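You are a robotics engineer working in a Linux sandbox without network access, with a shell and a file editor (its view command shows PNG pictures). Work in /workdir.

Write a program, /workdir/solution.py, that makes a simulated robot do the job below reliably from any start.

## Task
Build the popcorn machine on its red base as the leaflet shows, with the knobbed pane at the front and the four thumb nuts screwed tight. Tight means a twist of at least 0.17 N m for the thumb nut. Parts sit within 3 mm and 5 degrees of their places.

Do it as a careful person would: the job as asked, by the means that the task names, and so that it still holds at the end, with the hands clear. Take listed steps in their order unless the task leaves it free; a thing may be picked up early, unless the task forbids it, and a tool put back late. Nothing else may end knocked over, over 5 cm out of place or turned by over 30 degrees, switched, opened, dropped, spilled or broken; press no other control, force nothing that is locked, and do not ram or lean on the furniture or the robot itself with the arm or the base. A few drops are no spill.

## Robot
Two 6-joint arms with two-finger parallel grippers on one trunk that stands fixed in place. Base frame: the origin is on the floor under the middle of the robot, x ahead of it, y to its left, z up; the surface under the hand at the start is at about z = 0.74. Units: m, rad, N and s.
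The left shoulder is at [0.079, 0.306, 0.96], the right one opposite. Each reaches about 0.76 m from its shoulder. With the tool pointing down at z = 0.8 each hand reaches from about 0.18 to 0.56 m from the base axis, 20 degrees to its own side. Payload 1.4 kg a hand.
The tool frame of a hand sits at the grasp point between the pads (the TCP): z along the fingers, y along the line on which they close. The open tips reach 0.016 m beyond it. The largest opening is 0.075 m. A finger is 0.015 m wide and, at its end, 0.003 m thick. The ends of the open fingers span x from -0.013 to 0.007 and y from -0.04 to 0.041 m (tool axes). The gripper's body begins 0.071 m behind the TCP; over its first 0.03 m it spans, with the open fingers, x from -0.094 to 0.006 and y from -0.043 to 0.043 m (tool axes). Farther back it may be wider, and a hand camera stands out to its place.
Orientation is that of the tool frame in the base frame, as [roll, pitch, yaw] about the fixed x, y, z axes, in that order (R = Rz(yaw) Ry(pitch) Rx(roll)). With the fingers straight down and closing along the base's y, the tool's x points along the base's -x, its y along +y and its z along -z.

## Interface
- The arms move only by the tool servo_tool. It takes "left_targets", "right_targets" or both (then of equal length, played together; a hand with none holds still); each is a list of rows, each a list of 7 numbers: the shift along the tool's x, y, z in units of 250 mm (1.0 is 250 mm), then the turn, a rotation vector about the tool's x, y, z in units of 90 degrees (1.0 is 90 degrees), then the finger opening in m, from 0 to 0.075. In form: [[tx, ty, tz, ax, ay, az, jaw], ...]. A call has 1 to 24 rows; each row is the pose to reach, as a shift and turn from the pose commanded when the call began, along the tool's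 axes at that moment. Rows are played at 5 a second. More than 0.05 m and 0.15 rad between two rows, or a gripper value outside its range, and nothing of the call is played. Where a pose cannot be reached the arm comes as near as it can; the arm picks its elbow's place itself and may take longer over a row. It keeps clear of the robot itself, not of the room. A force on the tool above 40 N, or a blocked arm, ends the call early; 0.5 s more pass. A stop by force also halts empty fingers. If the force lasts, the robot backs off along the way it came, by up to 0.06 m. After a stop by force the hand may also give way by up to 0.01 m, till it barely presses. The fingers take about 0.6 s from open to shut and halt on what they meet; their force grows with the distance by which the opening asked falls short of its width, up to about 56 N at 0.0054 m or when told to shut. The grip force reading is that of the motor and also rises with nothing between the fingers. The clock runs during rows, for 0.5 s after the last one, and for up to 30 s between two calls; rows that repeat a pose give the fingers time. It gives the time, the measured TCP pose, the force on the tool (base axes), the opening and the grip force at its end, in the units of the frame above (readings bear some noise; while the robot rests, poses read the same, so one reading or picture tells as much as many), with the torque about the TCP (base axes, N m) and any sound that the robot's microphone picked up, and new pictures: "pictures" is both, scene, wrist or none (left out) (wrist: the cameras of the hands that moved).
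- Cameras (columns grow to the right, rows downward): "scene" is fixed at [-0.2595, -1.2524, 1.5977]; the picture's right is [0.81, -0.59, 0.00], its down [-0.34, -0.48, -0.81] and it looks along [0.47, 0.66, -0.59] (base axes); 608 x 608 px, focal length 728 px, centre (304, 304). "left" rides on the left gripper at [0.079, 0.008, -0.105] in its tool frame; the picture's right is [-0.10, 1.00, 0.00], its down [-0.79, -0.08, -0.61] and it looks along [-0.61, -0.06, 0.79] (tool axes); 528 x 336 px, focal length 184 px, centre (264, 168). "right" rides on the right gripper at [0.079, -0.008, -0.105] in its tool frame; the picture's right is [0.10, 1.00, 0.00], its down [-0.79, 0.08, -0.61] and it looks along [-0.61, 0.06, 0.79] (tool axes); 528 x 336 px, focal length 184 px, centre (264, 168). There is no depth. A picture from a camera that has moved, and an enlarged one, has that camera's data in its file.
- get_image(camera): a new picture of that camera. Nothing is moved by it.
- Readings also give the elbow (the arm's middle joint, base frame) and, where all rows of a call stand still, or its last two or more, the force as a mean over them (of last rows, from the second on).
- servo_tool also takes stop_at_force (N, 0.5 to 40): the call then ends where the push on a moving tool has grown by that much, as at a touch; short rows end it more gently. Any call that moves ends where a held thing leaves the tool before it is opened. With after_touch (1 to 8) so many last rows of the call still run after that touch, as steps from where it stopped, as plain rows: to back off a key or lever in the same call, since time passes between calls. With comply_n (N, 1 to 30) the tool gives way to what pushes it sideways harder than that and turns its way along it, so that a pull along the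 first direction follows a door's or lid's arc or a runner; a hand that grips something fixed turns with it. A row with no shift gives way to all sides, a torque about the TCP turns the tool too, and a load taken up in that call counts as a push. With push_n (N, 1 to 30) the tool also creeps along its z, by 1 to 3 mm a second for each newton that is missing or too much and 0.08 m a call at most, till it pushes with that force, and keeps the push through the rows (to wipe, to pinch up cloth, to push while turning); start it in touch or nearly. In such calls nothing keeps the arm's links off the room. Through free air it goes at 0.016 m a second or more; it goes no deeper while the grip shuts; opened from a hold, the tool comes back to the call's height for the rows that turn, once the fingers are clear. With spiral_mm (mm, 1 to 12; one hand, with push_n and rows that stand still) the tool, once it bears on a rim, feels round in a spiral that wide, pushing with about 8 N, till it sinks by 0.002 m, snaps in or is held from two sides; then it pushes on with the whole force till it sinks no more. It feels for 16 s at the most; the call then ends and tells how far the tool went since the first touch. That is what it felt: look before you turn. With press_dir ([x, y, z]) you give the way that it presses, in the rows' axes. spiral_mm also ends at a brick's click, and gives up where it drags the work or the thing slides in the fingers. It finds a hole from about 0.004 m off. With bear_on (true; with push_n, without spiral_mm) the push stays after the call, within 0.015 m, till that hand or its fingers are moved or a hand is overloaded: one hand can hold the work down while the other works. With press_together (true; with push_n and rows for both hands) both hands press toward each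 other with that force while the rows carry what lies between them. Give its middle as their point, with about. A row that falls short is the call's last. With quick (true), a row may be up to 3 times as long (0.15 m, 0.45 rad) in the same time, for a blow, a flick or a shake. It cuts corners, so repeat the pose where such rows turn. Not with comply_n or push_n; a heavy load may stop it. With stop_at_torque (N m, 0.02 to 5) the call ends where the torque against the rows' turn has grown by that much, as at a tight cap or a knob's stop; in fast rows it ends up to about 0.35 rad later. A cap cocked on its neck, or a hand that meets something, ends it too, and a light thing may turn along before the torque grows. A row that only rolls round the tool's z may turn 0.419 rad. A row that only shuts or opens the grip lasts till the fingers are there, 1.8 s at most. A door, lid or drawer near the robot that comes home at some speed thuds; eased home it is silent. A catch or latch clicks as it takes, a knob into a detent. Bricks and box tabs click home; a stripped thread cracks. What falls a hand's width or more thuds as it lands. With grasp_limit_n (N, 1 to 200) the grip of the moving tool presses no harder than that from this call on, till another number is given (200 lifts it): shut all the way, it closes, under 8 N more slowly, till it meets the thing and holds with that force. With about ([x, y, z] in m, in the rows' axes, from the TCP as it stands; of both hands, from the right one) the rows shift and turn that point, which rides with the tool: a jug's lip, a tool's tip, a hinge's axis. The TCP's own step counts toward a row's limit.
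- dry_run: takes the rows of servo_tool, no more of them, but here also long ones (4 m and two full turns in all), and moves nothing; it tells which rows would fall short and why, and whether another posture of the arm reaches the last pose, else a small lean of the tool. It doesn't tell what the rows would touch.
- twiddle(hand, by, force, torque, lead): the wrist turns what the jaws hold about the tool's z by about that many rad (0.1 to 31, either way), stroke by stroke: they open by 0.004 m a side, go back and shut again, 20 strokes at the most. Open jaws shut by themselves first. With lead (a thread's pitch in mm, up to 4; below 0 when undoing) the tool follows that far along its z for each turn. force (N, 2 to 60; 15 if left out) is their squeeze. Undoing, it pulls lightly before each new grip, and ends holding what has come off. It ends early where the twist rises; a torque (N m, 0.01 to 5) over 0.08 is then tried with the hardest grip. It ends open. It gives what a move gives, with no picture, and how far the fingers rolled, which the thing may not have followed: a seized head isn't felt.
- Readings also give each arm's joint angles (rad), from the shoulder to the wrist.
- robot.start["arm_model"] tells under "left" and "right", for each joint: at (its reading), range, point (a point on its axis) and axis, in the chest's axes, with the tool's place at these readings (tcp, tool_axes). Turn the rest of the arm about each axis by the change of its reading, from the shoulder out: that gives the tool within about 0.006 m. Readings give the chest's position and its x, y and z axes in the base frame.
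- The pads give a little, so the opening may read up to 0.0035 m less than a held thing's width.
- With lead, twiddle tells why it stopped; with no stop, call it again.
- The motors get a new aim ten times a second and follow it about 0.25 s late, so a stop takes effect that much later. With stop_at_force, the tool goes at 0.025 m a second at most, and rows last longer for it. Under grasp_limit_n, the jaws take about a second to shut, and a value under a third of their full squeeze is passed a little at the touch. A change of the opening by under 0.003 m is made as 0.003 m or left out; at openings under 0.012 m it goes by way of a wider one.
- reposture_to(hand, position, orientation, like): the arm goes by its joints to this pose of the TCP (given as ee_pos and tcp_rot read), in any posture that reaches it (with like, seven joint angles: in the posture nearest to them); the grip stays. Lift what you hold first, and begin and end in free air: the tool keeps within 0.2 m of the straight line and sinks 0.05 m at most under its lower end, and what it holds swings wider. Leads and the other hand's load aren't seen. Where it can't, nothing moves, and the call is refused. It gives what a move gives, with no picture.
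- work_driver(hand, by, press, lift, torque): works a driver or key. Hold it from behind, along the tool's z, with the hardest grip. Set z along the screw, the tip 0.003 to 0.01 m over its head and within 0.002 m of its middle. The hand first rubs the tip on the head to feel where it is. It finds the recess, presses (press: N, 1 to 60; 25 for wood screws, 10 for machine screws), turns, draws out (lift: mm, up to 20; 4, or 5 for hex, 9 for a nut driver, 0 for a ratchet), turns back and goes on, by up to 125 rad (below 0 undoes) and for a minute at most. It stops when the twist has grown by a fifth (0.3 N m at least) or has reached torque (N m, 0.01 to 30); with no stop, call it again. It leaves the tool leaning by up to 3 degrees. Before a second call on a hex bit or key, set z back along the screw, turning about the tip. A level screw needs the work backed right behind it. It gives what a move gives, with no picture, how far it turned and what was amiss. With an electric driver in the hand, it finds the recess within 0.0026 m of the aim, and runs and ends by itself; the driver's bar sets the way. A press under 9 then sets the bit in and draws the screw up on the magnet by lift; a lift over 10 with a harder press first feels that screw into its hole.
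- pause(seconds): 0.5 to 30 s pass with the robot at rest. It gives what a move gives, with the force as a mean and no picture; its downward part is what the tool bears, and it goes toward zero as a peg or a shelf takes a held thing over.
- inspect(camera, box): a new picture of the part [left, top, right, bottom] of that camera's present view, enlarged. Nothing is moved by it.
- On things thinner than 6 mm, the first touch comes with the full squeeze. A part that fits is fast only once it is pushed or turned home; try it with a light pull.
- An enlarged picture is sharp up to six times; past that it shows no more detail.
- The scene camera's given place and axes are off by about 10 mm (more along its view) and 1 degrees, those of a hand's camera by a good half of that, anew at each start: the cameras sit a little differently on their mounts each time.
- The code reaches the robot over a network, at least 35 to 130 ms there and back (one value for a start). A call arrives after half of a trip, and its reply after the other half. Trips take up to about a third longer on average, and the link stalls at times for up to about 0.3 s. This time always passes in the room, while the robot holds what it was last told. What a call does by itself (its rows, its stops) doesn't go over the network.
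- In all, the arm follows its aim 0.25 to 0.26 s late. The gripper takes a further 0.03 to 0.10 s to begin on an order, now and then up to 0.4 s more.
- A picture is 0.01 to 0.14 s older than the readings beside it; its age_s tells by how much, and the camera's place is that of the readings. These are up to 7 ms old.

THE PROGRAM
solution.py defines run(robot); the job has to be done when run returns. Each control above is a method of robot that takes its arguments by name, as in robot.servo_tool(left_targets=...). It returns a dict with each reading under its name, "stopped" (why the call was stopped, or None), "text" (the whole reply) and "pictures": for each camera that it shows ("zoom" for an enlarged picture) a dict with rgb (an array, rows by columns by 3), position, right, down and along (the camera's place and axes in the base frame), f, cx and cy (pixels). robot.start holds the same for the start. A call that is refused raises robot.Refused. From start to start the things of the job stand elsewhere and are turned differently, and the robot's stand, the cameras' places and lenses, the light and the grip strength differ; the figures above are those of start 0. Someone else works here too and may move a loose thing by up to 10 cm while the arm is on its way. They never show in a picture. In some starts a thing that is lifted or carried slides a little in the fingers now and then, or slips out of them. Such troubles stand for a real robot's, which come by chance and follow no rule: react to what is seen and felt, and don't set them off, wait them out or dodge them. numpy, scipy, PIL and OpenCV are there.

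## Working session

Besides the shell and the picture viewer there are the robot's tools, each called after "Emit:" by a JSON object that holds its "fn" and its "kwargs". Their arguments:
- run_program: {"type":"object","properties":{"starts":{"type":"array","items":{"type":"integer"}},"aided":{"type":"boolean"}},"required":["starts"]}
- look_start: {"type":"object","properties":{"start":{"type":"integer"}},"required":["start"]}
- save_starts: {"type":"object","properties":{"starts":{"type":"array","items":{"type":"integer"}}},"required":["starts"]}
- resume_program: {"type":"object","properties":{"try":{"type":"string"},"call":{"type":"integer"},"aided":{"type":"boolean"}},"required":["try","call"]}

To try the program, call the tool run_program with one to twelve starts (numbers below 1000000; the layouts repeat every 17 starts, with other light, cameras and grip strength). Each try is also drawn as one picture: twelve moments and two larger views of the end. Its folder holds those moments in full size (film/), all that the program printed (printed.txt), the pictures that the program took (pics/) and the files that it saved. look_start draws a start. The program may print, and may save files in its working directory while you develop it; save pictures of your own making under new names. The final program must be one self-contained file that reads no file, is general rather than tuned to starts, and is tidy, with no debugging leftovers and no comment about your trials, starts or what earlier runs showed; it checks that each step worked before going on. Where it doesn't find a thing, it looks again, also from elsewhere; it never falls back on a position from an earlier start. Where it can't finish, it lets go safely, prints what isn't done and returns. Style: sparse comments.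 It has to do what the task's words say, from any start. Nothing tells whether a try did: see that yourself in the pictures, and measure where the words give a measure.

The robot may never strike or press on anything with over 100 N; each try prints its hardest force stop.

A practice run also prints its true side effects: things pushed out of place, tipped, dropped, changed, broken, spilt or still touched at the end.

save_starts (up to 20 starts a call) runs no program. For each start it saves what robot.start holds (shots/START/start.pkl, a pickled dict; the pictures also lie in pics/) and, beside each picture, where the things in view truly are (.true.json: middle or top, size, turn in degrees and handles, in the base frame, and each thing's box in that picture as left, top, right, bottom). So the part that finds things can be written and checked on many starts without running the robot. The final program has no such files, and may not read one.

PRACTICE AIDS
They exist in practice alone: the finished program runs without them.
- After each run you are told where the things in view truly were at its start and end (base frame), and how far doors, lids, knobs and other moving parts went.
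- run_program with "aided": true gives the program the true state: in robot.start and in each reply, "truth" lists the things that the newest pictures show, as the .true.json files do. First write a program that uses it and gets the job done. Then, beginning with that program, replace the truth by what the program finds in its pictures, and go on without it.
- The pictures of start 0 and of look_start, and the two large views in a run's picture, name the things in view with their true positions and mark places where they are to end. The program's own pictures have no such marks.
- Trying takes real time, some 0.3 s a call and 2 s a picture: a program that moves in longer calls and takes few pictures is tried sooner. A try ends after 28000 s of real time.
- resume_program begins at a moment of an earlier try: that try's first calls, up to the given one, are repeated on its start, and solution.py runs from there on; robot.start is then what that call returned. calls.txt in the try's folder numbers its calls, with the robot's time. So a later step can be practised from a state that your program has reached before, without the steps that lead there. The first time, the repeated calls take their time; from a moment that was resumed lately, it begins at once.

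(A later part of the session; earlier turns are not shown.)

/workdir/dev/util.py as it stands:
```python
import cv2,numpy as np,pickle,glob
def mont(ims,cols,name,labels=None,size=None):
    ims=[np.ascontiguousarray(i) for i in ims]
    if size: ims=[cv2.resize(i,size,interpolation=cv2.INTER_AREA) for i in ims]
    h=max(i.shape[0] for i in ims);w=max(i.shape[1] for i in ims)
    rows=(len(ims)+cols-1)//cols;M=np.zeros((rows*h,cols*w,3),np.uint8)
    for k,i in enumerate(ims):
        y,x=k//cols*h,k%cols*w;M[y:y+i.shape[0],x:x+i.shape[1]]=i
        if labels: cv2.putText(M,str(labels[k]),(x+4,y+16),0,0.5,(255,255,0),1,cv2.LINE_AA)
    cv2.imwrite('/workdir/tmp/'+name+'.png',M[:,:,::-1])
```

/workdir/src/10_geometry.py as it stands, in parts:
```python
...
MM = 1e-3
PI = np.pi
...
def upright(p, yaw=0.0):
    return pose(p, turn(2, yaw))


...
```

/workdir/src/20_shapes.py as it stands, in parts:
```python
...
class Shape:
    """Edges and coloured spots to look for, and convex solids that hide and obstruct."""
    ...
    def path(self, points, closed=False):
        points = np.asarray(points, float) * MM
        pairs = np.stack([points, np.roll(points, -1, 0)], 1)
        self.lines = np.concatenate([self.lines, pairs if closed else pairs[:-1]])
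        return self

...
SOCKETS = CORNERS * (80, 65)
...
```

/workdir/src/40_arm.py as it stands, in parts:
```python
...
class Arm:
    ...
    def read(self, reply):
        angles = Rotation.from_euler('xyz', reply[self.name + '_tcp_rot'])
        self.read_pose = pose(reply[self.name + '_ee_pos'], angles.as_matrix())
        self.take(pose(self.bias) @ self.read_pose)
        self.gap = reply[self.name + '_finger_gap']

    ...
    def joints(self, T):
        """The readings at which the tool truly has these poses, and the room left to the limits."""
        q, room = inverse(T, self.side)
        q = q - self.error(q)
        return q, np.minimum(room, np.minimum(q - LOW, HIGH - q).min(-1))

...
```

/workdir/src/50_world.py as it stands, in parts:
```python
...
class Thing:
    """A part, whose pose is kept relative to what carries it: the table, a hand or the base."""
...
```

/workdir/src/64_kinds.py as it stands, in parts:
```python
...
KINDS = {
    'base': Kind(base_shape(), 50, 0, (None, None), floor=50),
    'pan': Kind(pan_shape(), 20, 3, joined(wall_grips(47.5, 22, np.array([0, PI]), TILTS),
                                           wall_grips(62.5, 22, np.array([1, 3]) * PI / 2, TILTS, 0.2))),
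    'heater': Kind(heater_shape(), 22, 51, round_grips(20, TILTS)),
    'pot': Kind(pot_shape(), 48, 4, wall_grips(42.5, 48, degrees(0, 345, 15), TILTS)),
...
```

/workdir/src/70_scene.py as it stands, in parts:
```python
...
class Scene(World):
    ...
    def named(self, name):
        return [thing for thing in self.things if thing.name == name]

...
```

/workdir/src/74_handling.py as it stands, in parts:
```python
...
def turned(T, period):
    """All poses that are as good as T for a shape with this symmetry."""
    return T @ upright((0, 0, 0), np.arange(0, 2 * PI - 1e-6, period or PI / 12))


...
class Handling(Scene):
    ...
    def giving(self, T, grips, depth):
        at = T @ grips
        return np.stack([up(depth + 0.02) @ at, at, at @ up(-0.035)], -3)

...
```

Emit:
{"fn": "resume_program", "kwargs": {"try": "013_start7", "call": 88}}

```text
start 7: the program ran to its end; ended at 307 s after 161 calls; force stops 0; side effects: none; picture: runs/020_start7/film.png
truly, at the start (base frame, m): popcorn machine base middle [0.574, -0.171, 0.792], turned -108.0 degrees; steel pan middle [0.383, -0.592, 0.75], turned 5.0 degrees; heater ring middle [0.351, -0.47, 0.751], turned -53.0 degrees; popping pot middle [0.685, -0.371, 0.764], turned -122.0 degrees; brass stirrer middle [0.353, -0.232, 0.757], turned 79.0 degrees; popping pot lid middle [0.488, -0.381, 0.755], turned -95.0 degrees; corner post middle [0.44, 0.205, 0.833], turned -90.0 degrees; corner post middle [0.5, 0.205, 0.833], turned -90.0 degrees; corner post middle [0.56, 0.205, 0.833], turned -90.0 degrees; corner post middle [0.62, 0.205, 0.833], turned -90.0 degrees; wide pane middle [0.63, 0.05, 0.809], turned -90.0 degrees; narrow pane middle [0.58, 0.05, 0.809],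 turned -90.0 degrees; narrow pane middle [0.53, 0.05, 0.809], turned -90.0 degrees; serving pane middle [0.474, 0.05, 0.809], turned -90.0 degrees; machine roof middle [0.618, -0.587, 0.754], turned 108.0 degrees; popcorn sign middle [0.43, 0.05, 0.784], turned -90.0 degrees
truly, at the end (base frame, m): popcorn machine base middle [0.574, -0.171, 0.792], turned -108.0 degrees; steel pan middle [0.576, -0.173, 0.798], turned 72.0 degrees; heater ring middle [0.577, -0.172, 0.802], turned 33.0 degrees; popping pot middle [0.578, -0.172, 0.837], turned -108.0 degrees; popping pot lid middle [0.579, -0.171, 0.87], turned -68.0 degrees; corner post middle [0.44, 0.205, 0.833], turned -90.0 degrees; corner post middle [0.5, 0.205, 0.833], turned -90.0 degrees; corner post middle [0.56, 0.205, 0.833], turned -90.0 degrees; corner post middle [0.62, 0.205, 0.833], turned -90.0 degrees; wide pane middle [0.63, 0.05, 0.809], turned -90.0 degrees; narrow pane middle [0.58, 0.05, 0.809], turned -90.0 degrees; narrow pane middle [0.53, 0.05, 0.809], turned -90.0 degrees; serving pane middle [0.474, 0.05, 0.809], turned -90.0 degrees; machine roof middle [0.618, -0.587, 0.754], turned 108.0 degrees; popcorn sign middle [0.43, 0.05, 0.784], turned -90.0 degrees; kernel cup middle [0.344, -0.086, 0.761], turned 116.0 degrees
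```

```bash
cd /workdir; cat runs/020_start7/log.txt | cut -c1-200; cat runs/020_start7/printed.txt
```

```text
[88] direct pan 0.96 16
[90]    fit 0090_1 ['pan'] 0.67 [ 1.8 -0.7  3.  -5.6  0.3 -0.7]
[92]    fit 0092_2 ['pan'] 0.64 [ 0.5  0.1  0.3 -1.9 -2.  -1.3]
[99]    fit 0099_3 ['pan'] 0.60 [  1.2  -1.7  -0.7 -14.3   1.5 -34.9]
[104]    fit 0104_4 ['base'] 0.91 [-1.8  1.9 -0.1  2.7  0.1  3.6]
[104]    fit 0104_5 ['pan'] 0.65 [-1.   0.7  0.2 12.3 16.2 31.9]
[104] hover [  1.8  -0.9  -1.5 -21.3  -1.9  29.2]
[109]    fit 0109_6 ['base'] 0.89 [ 0.4 -0.8  1.1  1.4 -1.9  1.6]
[109]    fit 0109_7 ['pan'] 0.64 [-0.  -0.1  0.   1.   1.1 -0.3]
[109] hover [ 0.4 -0.8 -2.2 -5.6 -4.6 -5.4]
[112]    fit 0112_8 ['base'] 0.90 [ 0.3 -0.8 -0.3  0.8 -0.7 -1.5]
[112]    fit 0112_9 ['pan'] 0.63 [-0.  -0.1  0.   0.5  0.7 -0.3]
[112] hover [ 0.9  0.1  0.5 -1.  -2.6 -4.9]
[113] down [-0.7  1.9  5.1 11.5  8.2 -2. ] [ 1.5  1.3 -3.2]
[114] pressed [ -1.6  -1.2   1.4   4.5 -11.6   4.4] [ 0.4  0.6 -3.8]
[117]    fit 0117_10 ['base'] 0.78 [ 0.1  0.   0.4  3.   4.7 -1.3]
[118]    fit 0118_11 ['pan'] 0.76 [ -0.5  -2.6   0.4 -13.1   6.4  -2.3]
[118] placed pan [  1.   -0.8   1.8   2.8 -26.1   2. ]
[118] CHECKPOINT pan time 150
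[118] direct heater 0.81 120
[120]    fit 0120_12 ['heater'] 0.62 [ -0.1   1.4   2.7 -13.1   1.1 -16.7]
[122]    fit 0122_13 ['heater'] 0.64 [ 0.9 -1.1 -1.4 -2.4 -0.3  0. ]
[128]    fit 0128_14 ['heater'] 0.70 [ 0.8 -0.9 -0.  -2.2 -1.1 -5.7]
[133]    fit 0133_15 ['base'] 0.81 [ 0.7  1.2 -0.1 -5.8 -0.4 -0.9]
[133]    fit 0133_16 ['heater'] 0.71 [ 0.1 -0.1 -0.   0.7  2.2  0.1]
[133] hover [ 3.2 -0.7  0.4 -6.8  1.2 -0. ]
[136]    fit 0136_17 ['base'] 0.84 [-0.1  0.1 -1.6 -1.   0.5  0.8]
[136]    fit 0136_18 ['heater'] 0.72 [-0.  -0.  -0.   0.  -0.3  1.9]
[136] hover [ 1.7 -1.2  0.5 -7.4  2.   0. ]
[139]    fit 0139_19 ['base'] 0.84 [ 0.2 -0.1  0.1  0.   0.8 -1.5]
[139]    fit 0139_20 ['heater'] 0.71 [ 0.   0.1 -0.   0.1 -0.1 -0.2]
[139] hover [ 0.  -0.7  0.3 -4.3 -2.1 -0. ]
[140] down [ 0.2  0.3  2.7  0.2  0.4 -1. ] [ 2.8  1.2 -4.2]
[141] pressed [ 0.2 -0.2  1.8  5.8 -2.1  1.2] [ 1.6  0.9 -5.7]
[141] down [ 0.2 -0.2  1.8  5.8 -2.1  1.2] [ 1.6  0.9 -5.7]
[142] pressed [ 1.9  0.6  1.6 -1.8 -1.8 -2. ] [ 0.8  0.6 -5.4]
[142] down [ 1.9  0.6  1.6 -1.8 -1.8 -2. ] [ 0.8  0.6 -5.4]
[143] pressed [ 0.5 -0.2  0.9 11.5 -8.8 -3.5] [ 0.9  1.2 -7.1]
[146]    fit 0146_21 ['base'] 0.70 [-0.1 -1.   1.   1.1 -2.8  0.6]
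[147]    fit 0147_22 ['heater'] 0.60 [ 0.7 -0.2  1.9 -8.8  8.3 -0.2]
[147] placed heater [  0.5   0.6   2.8   6.7 -19.8  -3.6]
[147] CHECKPOINT heater time 194
[147] direct pot 0.72 120
[149]    fit 0149_23 ['pot'] 0.69 [-0.2 -0.1 -0.  -2.7  2.3  1.8]
[151]    fit 0151_24 ['pot'] 0.69 [-0.6 -0.5 -0.1 -2.   2.4  0.1]
[158]    fit 0158_25 ['pot'] 0.69 [  5.4  -1.4   1.2  11.5 -10.3 -18.4]
[162]    fit 0162_26 ['base'] 0.85 [ 0.9  1.3  0.8 -0.8  0.8  0.7]
[162]    fit 0162_27 ['pot'] 0.88 [-0.1 -0.1 -0.  -1.1  3.2 -0.2]
[162] hover [ 2.7  1.3  1.   5.2 -9.1  0. ]
[165]    fit 0165_28 ['base'] 0.87 [-0.4  0.6 -0.8 -0.3 -0.   0.5]
[165]    fit 0165_29 ['pot'] 0.89 [ 0.  -0.  -0.1 -0.7  0.3 -0.3]
[165] hover [-2.6 -0.1  1.5  4.7  4.6 -0. ]
[169]    fit 0169_30 ['base'] 0.79 [ 0.4 -1.9 -0.7  1.  -0.  -2.5]
[169]    fit 0169_31 ['pot'] 0.88 [-0.1 -0.1 -0.  -0.4  0.1  0.3]
[169] hover [-1.  -1.8  0.8  0.4 -1.1  0. ]
[172]    fit 0172_32 ['base'] 0.79 [ 0.3  0.3  0.3 -0.1 -0.1 -0.6]
[172]    fit 0172_33 ['pot'] 0.89 [ 0.   0.  -0.  -0.4 -0.   0. ]
[172] hover [ 1.4 -0.2 -1.5 -2.7 -3.3 -0. ]
[175]    fit 0175_34 ['base'] 0.78 [-0.2  0.8  1.  -1.2  0.4  1.1]
[175]    fit 0175_35 ['pot'] 0.88 [ 0.   0.   0.2 -0.1 -1.   0.1]
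[175] hover [ 1.1  0.  -1.1  0.5  0.5 -0. ]
[178]    fit 0178_36 ['base'] 0.84 [-0.  -0.2 -0.4 -0.3 -0.8 -0.2]
[178]    fit 0178_37 ['pot'] 0.88 [ 0.   0.  -0.2 -1.1  0.7  0. ]
[178] hover [ 0.9 -0.1 -0.8 -2.5 -2.5  0. ]
[179] down [-0.3  0.9  3.   2.6  3.8 -3.5] [ 3.3  1.9 -4.1]
[180] pressed [ 2.5  1.7  1.4  5.7 -1.1  0.2] [ 2.3  1.2 -6.2]
[183]    fit 0183_38 ['base'] 0.74 [-0.2 -1.5 -0.2  0.8 -1.9 -1. ]
[184]    fit 0184_39 ['pot'] 0.67 [ -1.    2.2   0.9 -20.6  19.8  -0.2]
[184] placed pot [  0.8   0.    2.3  -6.1 -27.2   0.1]
[184] CHECKPOINT pot time 230
[184] direct stirrer 0.64 47
[186]    fit 0186_40 ['stirrer'] 0.62 [ 3.2  2.6 -0.5  3.5 -0.2 -8.8]
[191]    fit 0191_41 ['stirrer'] 0.59 [-0.1  0.4  0.8  1.7 -1.4 -0.9]
[195]    fit 0195_42 ['stirrer'] 0.59 [  -1.2    0.7   -0.2  -21.3   34.4 -136.6]
[200]    fit 0200_43 ['base'] 0.75 [-0.8  2.7 -1.6  1.   4.4  3. ]
[200]    fit 0200_44 ['stirrer'] 0.54 [-0.5  0.  -0.2  4.6 27.5 10.5]
[200] hover [  1.2  -1.4   1.  -24.   -6.9  11.6]
[204]    fit 0204_45 ['base'] 0.86 [ 0.7 -2.1  1.3  1.1 -1.5 -1.7]
[204]    fit 0204_46 ['stirrer'] 0.60 [  2.1   1.    0.1  28.1 -34.8   9.2]
[204] hover [-3.2 -0.8 -4.4 16.2 33.2 11.8]
[207]    fit 0207_47 ['base'] 0.78 [-1.1  0.3 -1.1 -1.8 -2.9  1.5]
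[207]    fit 0207_48 ['stirrer'] 0.53 [ -1.8  -0.8  -0.1 -16.7  33.3  10.5]
[207] hover [  0.6  -0.4   3.8 -26.1 -21.5  10.8]
[211]    fit 0211_49 ['base'] 0.88 [0.8 0.8 1.5 0.4 2.1 0.6]
[211]    fit 0211_50 ['stirrer'] 0.49 [-0.8 -0.1  0.3 -1.  34.6 -4.2]
[211] hover [  1.7  -1.9  -1.  -28.5 -11.7  -5. ]
[214]    fit 0214_51 ['base'] 0.88 [ 0.2 -0.3 -0.2 -1.3  2.1 -2.4]
[214]    fit 0214_52 ['stirrer'] 0.49 [  0.6   0.2  -0.1   6.5 -14.8  -2.7]
[214] hover [-0.   0.5  1.  18.8 11.8 -0.7]
[215] down [ 0.1  0.1  5.   2.6  2.9 -0.7] [ 2.4  0.8 -4.5]
[216] pressed [ 1.   0.1  2.5  2.3 -1.8 -0.6] [ 1.6  0.7 -6.2]
[216] down [ 1.   0.1  2.5  2.3 -1.8 -0.6] [ 1.6  0.7 -6.2]
[217] pressed [ 0.  -0.6  2.6 -1.5 -4.9  2.5] [ 1.8  1.  -6.9]
[217] down [ 0.  -0.6  2.6 -1.5 -4.9  2.5] [ 1.8  1.  -6.9]
[218] pressed [ 0.6  0.1  1.1  0.9 -3.1 -0.4] [ 1.3  0.8 -7.6]
[221]    fit 0221_53 ['base'] 0.80 [-0.4 -0.8  0.1 -0.9  0.1 -1.7]
[222]    fit 0222_54 ['stirrer'] 0.77 [ 1.8  1.2  1.7 -2.2  1.2  0. ]
[222] placed stirrer [-1.1  1.4  2.7  0.5 -5.5 -0.4]
[222] CHECKPOINT stirrer time 276
[222] direct lid 0.7 120
[224]    fit 0224_55 ['lid'] 0.72 [ -0.6   2.2   2.8  -7.7 -18.4   7.6]
[226]    fit 0226_56 ['lid'] 0.68 [ 0.5  0.3 -1.3  0.6 -4.6  0.1]
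[233]    fit 0233_57 ['lid'] 0.56 [ 0.7  0.   0.5 -2.  -6.   3. ]
[237]    fit 0237_58 ['base'] 0.87 [ 0.4  0.8 -0.8  0.1 -0.1  1.3]
[237]    fit 0237_59 ['lid'] 0.61 [-1.5 -0.5  0.3 -1.1  4.2  0.3]
[237] hover [1.1 0.  4.1 2.7 1.6 0. ]
[240]    fit 0240_60 ['base'] 0.90 [ 0.   0.  -0.3 -0.6 -1.4 -0.1]
[240]    fit 0240_61 ['lid'] 0.63 [-0.6 -0.2  0.1 -0.   1.5  0.5]
[240] hover [ 1.2 -0.8  0.8 -4.8 -6.1  0. ]
[243]    fit 0243_62 ['base'] 0.89 [ 0.1 -0.1  0.2  0.7 -0.5 -0.9]
[243]    fit 0243_63 ['lid'] 0.66 [-0.1 -0.   0.  -0.2  0.3  1.1]
[243] hover [ 0.5 -0.1 -0.3 -0.9 -1.   0. ]
[244] down [-0.4  1.7  5.5  8.8  6.6 -1.7] [ 4.   1.  -4.6]
[245] pressed [  0.6  -1.9   0.8   3.8 -12.    0.4] [ 2.4  1.1 -6.1]
[248]    fit 0248_64 ['base'] 0.92 [-0.3 -0.2  0.6 -0.8 -1.8 -1.3]
[249]    fit 0249_65 ['lid'] 0.50 [ 2.6  0.3  0.5 -7.2 -7.1  0.2]
[249] placed lid [ -0.5   0.4   1.2  13.  -16.4   0.5]
[249] CHECKPOINT lid time 307
```

```bash
cd /workdir; cat > dev/m.py <<'E'
import sys,glob,cv2
sys.path.insert(0,'/workdir/dev')
from util import mont
run=glob.glob('/workdir/runs/%s*'%sys.argv[1])[0];ims=[];labels=[]
for k in sys.argv[2:]:
    f=sorted(glob.glob(run+'/fits/*_%s.jpg'%k))[0];im=cv2.imread(f)[...,::-1]
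    for i in range(im.shape[1]//528): ims.append(im[:,528*i:528*i+528]);labels.append(f.split('/')[-1][:-4])
mont(ims,3,'x',labels)
E
python dev/m.py 020 2 8 11 25 36 46 62
```

```text
(no output)
```

View /workdir/tmp/x.png

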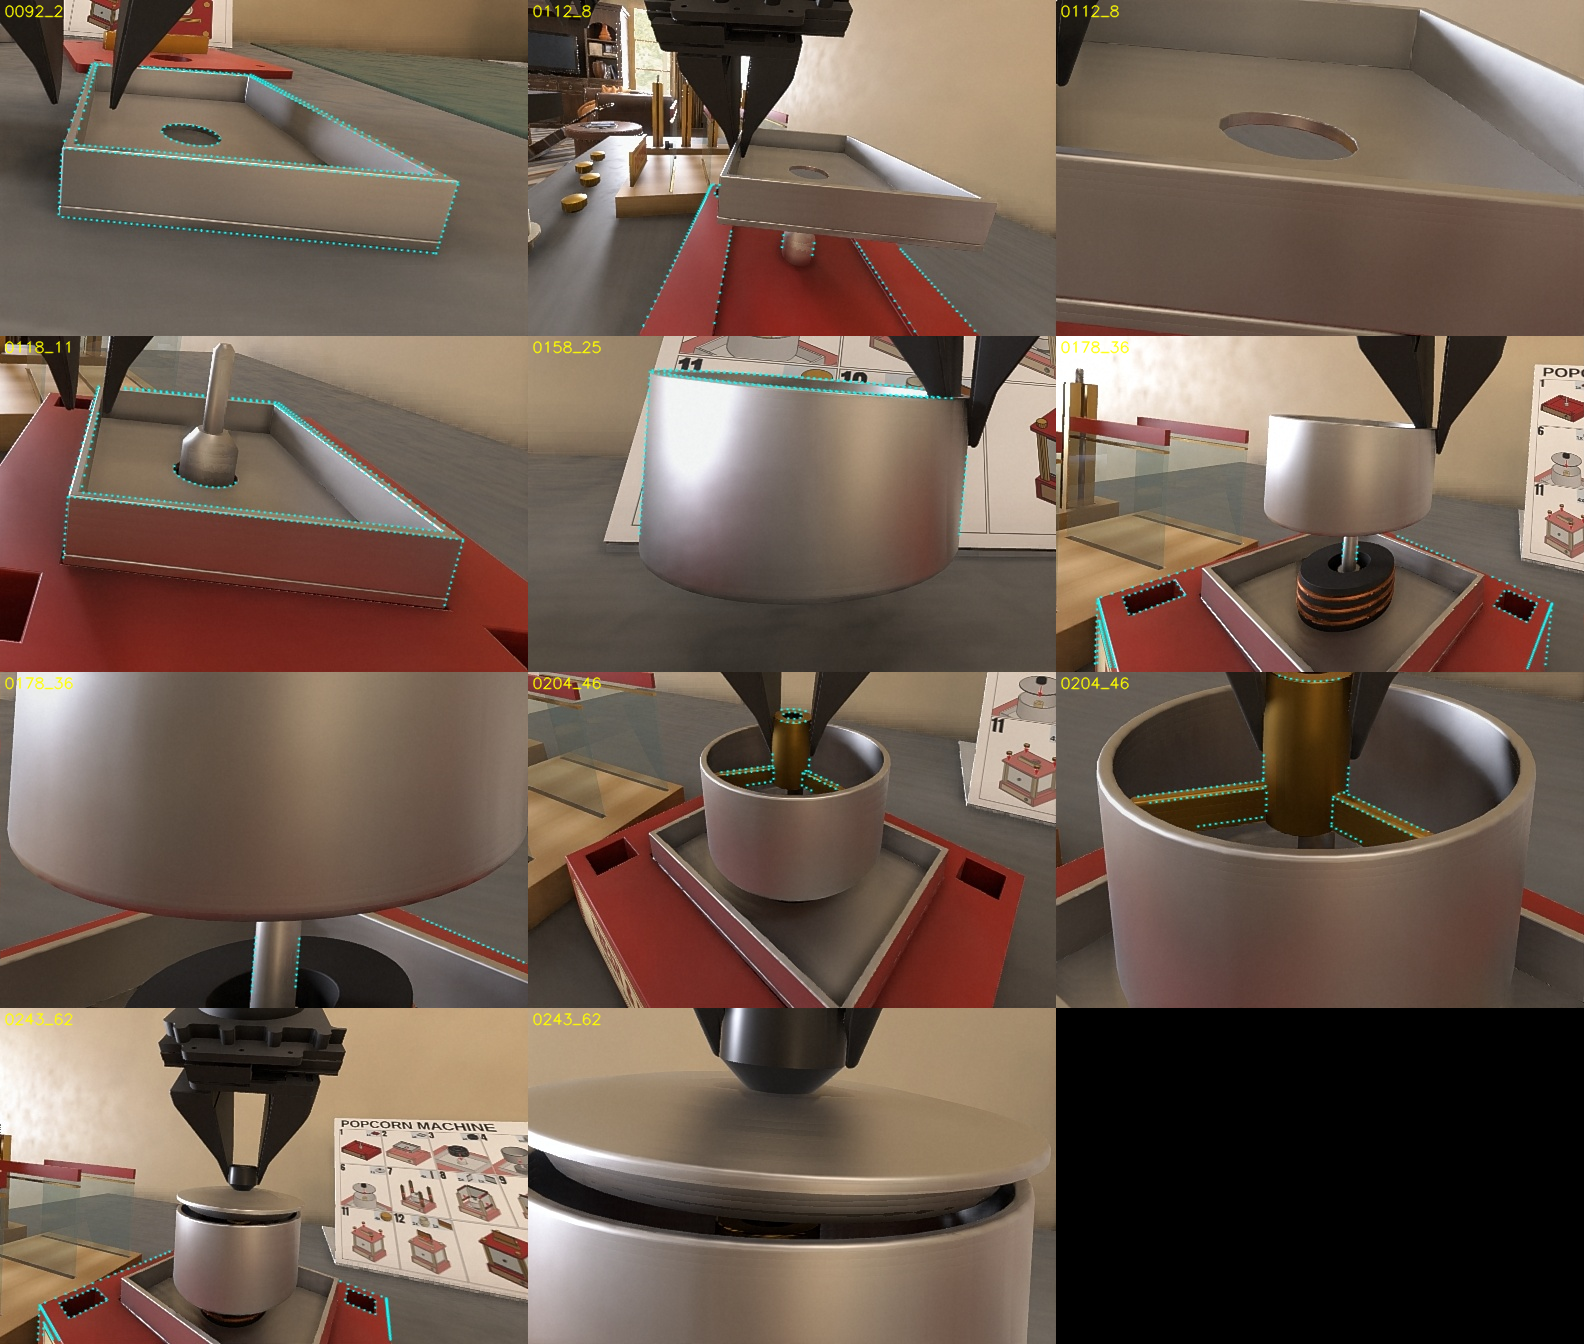

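```bash
cd /workdir; cat > dev/fake.py <<'E'
exec(open('/workdir/dev/load.py').read())
import time,types
def log(*a): pass
def fakejob(path='/workdir/runs/013_start7/cp_learn.pkl',cls=None):
    n,things,arms,rest,start=pickle.load(open(path,'rb'));robot=types.SimpleNamespace(start=start);job=(cls or Job)(robot);vars(job).update(rest)
    for d in things:
        t=Thing(d['name'],None,None);vars(t).update(d);job.things.append(t)
        if d['shape'] is None: t.kind=KINDS[t.name];t.shape=t.kind.shape
        else: t.kind=None;t.shape=Shape();vars(t.shape).update(d['shape'])
    def deref(c): return c and(getattr(job,c[1]) if c[0]=='arm' else job.things[c[1]])
    for t in job.things: t.carrier=deref(t.carrier)
    for k,d in arms.items(): a=getattr(job,k);vars(a).update(d);a.held=deref(a.held)
    job.base=job.named('base')[0];return job
E
cat > dev/t20.py <<'E'
exec(open('/workdir/dev/fake.py').read())
job=fakejob();arm=job.right;arm.offset*=0
def best(B,name,at,yaw,depth,sel=None):
    k=KINDS[name];g=k.grips if sel is None else k.grips[sel(k.grips)]
    goals=turned(upright(np.array(at)*MM,yaw),k.shape.period)
    t=job.giving(B@goals[:,None],g,depth*MM);q,room=arm.joints(t)
    return room.min(-1).max()
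top=lambda g:g[:,2,3]>.115
for r in (.30,.32,.34,.36,.38,.40,.42,.44):
    row=[]
    for a in range(0,91,10):
        B=upright((.06+r,-.3,.79),np.radians(a))
        post=min(best(B,'post',(*s,-27),0,27) for s in SOCKETS)
        pane=min([best(B,'narrow pane',(x,0,0),PI/2,130,top) for x in(-80,80)]+[best(B,'wide pane',(0,y,0),0,130,top) for y in(-65,65)])
        roof=min(best(B,'roof',(0,0,130),y,17) for y in(0,PI));sign=min(best(B@upright((0,0,0),y),'sign',(0,-10,143),0,15) for y in(0,PI))
        row.append('%2d %2d %2d %2d'%tuple(np.clip(np.array([post,pane,roof,sign])*100,-9,99)))
    print(r,' | '.join(row))
E
python dev/t20.py
```

```text
0.3 66 -9 76 82 | 65 -6 76 81 | 62 12 77 79 | 62 40 80 81 | 62 48 76 80 | 62 50 73 64 | 62 43 55 49 | 66 15 36 24 | 67 -3 26 12 | 71 -9 20  4
0.32 71 -9 82 84 | 67 -9 82 83 | 66 12 83 84 | 65 41 86 87 | 62 52 80 83 | 63 55 74 67 | 66 45 58 50 | 67 15 36 25 | 73 -7 25 12 | 77 -9 18  3
0.34 77 -9 89 88 | 74 -9 89 88 | 70 10 90 90 | 68 42 88 93 | 67 56 82 86 | 68 56 74 69 | 71 45 60 51 | 75 14 37 26 | 78 -9 24 11 | 76 -9 16  0
0.36 77 -9 96 94 | 78 -9 96 94 | 78  7 95 96 | 75 41 89 98 | 74 57 85 87 | 75 57 75 71 | 77 45 62 51 | 77 12 38 28 | 77 -9 21  9 | 83 -9 13 -2
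0.38 83 -9 99 99 | 77 -9 99 99 | 77  1 95 99 | 76 35 91 98 | 75 57 86 87 | 75 58 76 72 | 76 44 62 52 | 79  9 37 28 | 84 -9 19  7 | 85 -9  9 -6
0.4 86 -9 99 99 | 85 -9 99 99 | 82 -9 95 99 | 81 24 96 98 | 80 50 87 87 | 80 57 77 71 | 83 34 62 53 | 86  2 36 29 | 87 -9 15  3 | 94 -9  4 -9
0.42 94 -9 99 99 | 89 -9 99 99 | 85 -9 98 99 | 84 12 99 97 | 86 40 88 85 | 86 50 77 70 | 87 22 61 53 | 90 -9 34 28 | 95 -9 10 -1 | 92 -9 -1 -9
0.44 92 -9 99 99 | 94 -9 99 99 | 94 -9 99 99 | 90  1 99 95 | 77 30 88 82 | 74 40 78 64 | 88 11 60 54 | 93 -9 31 26 | 93 -9  3 -9 | 96 -9 -9 -9
```

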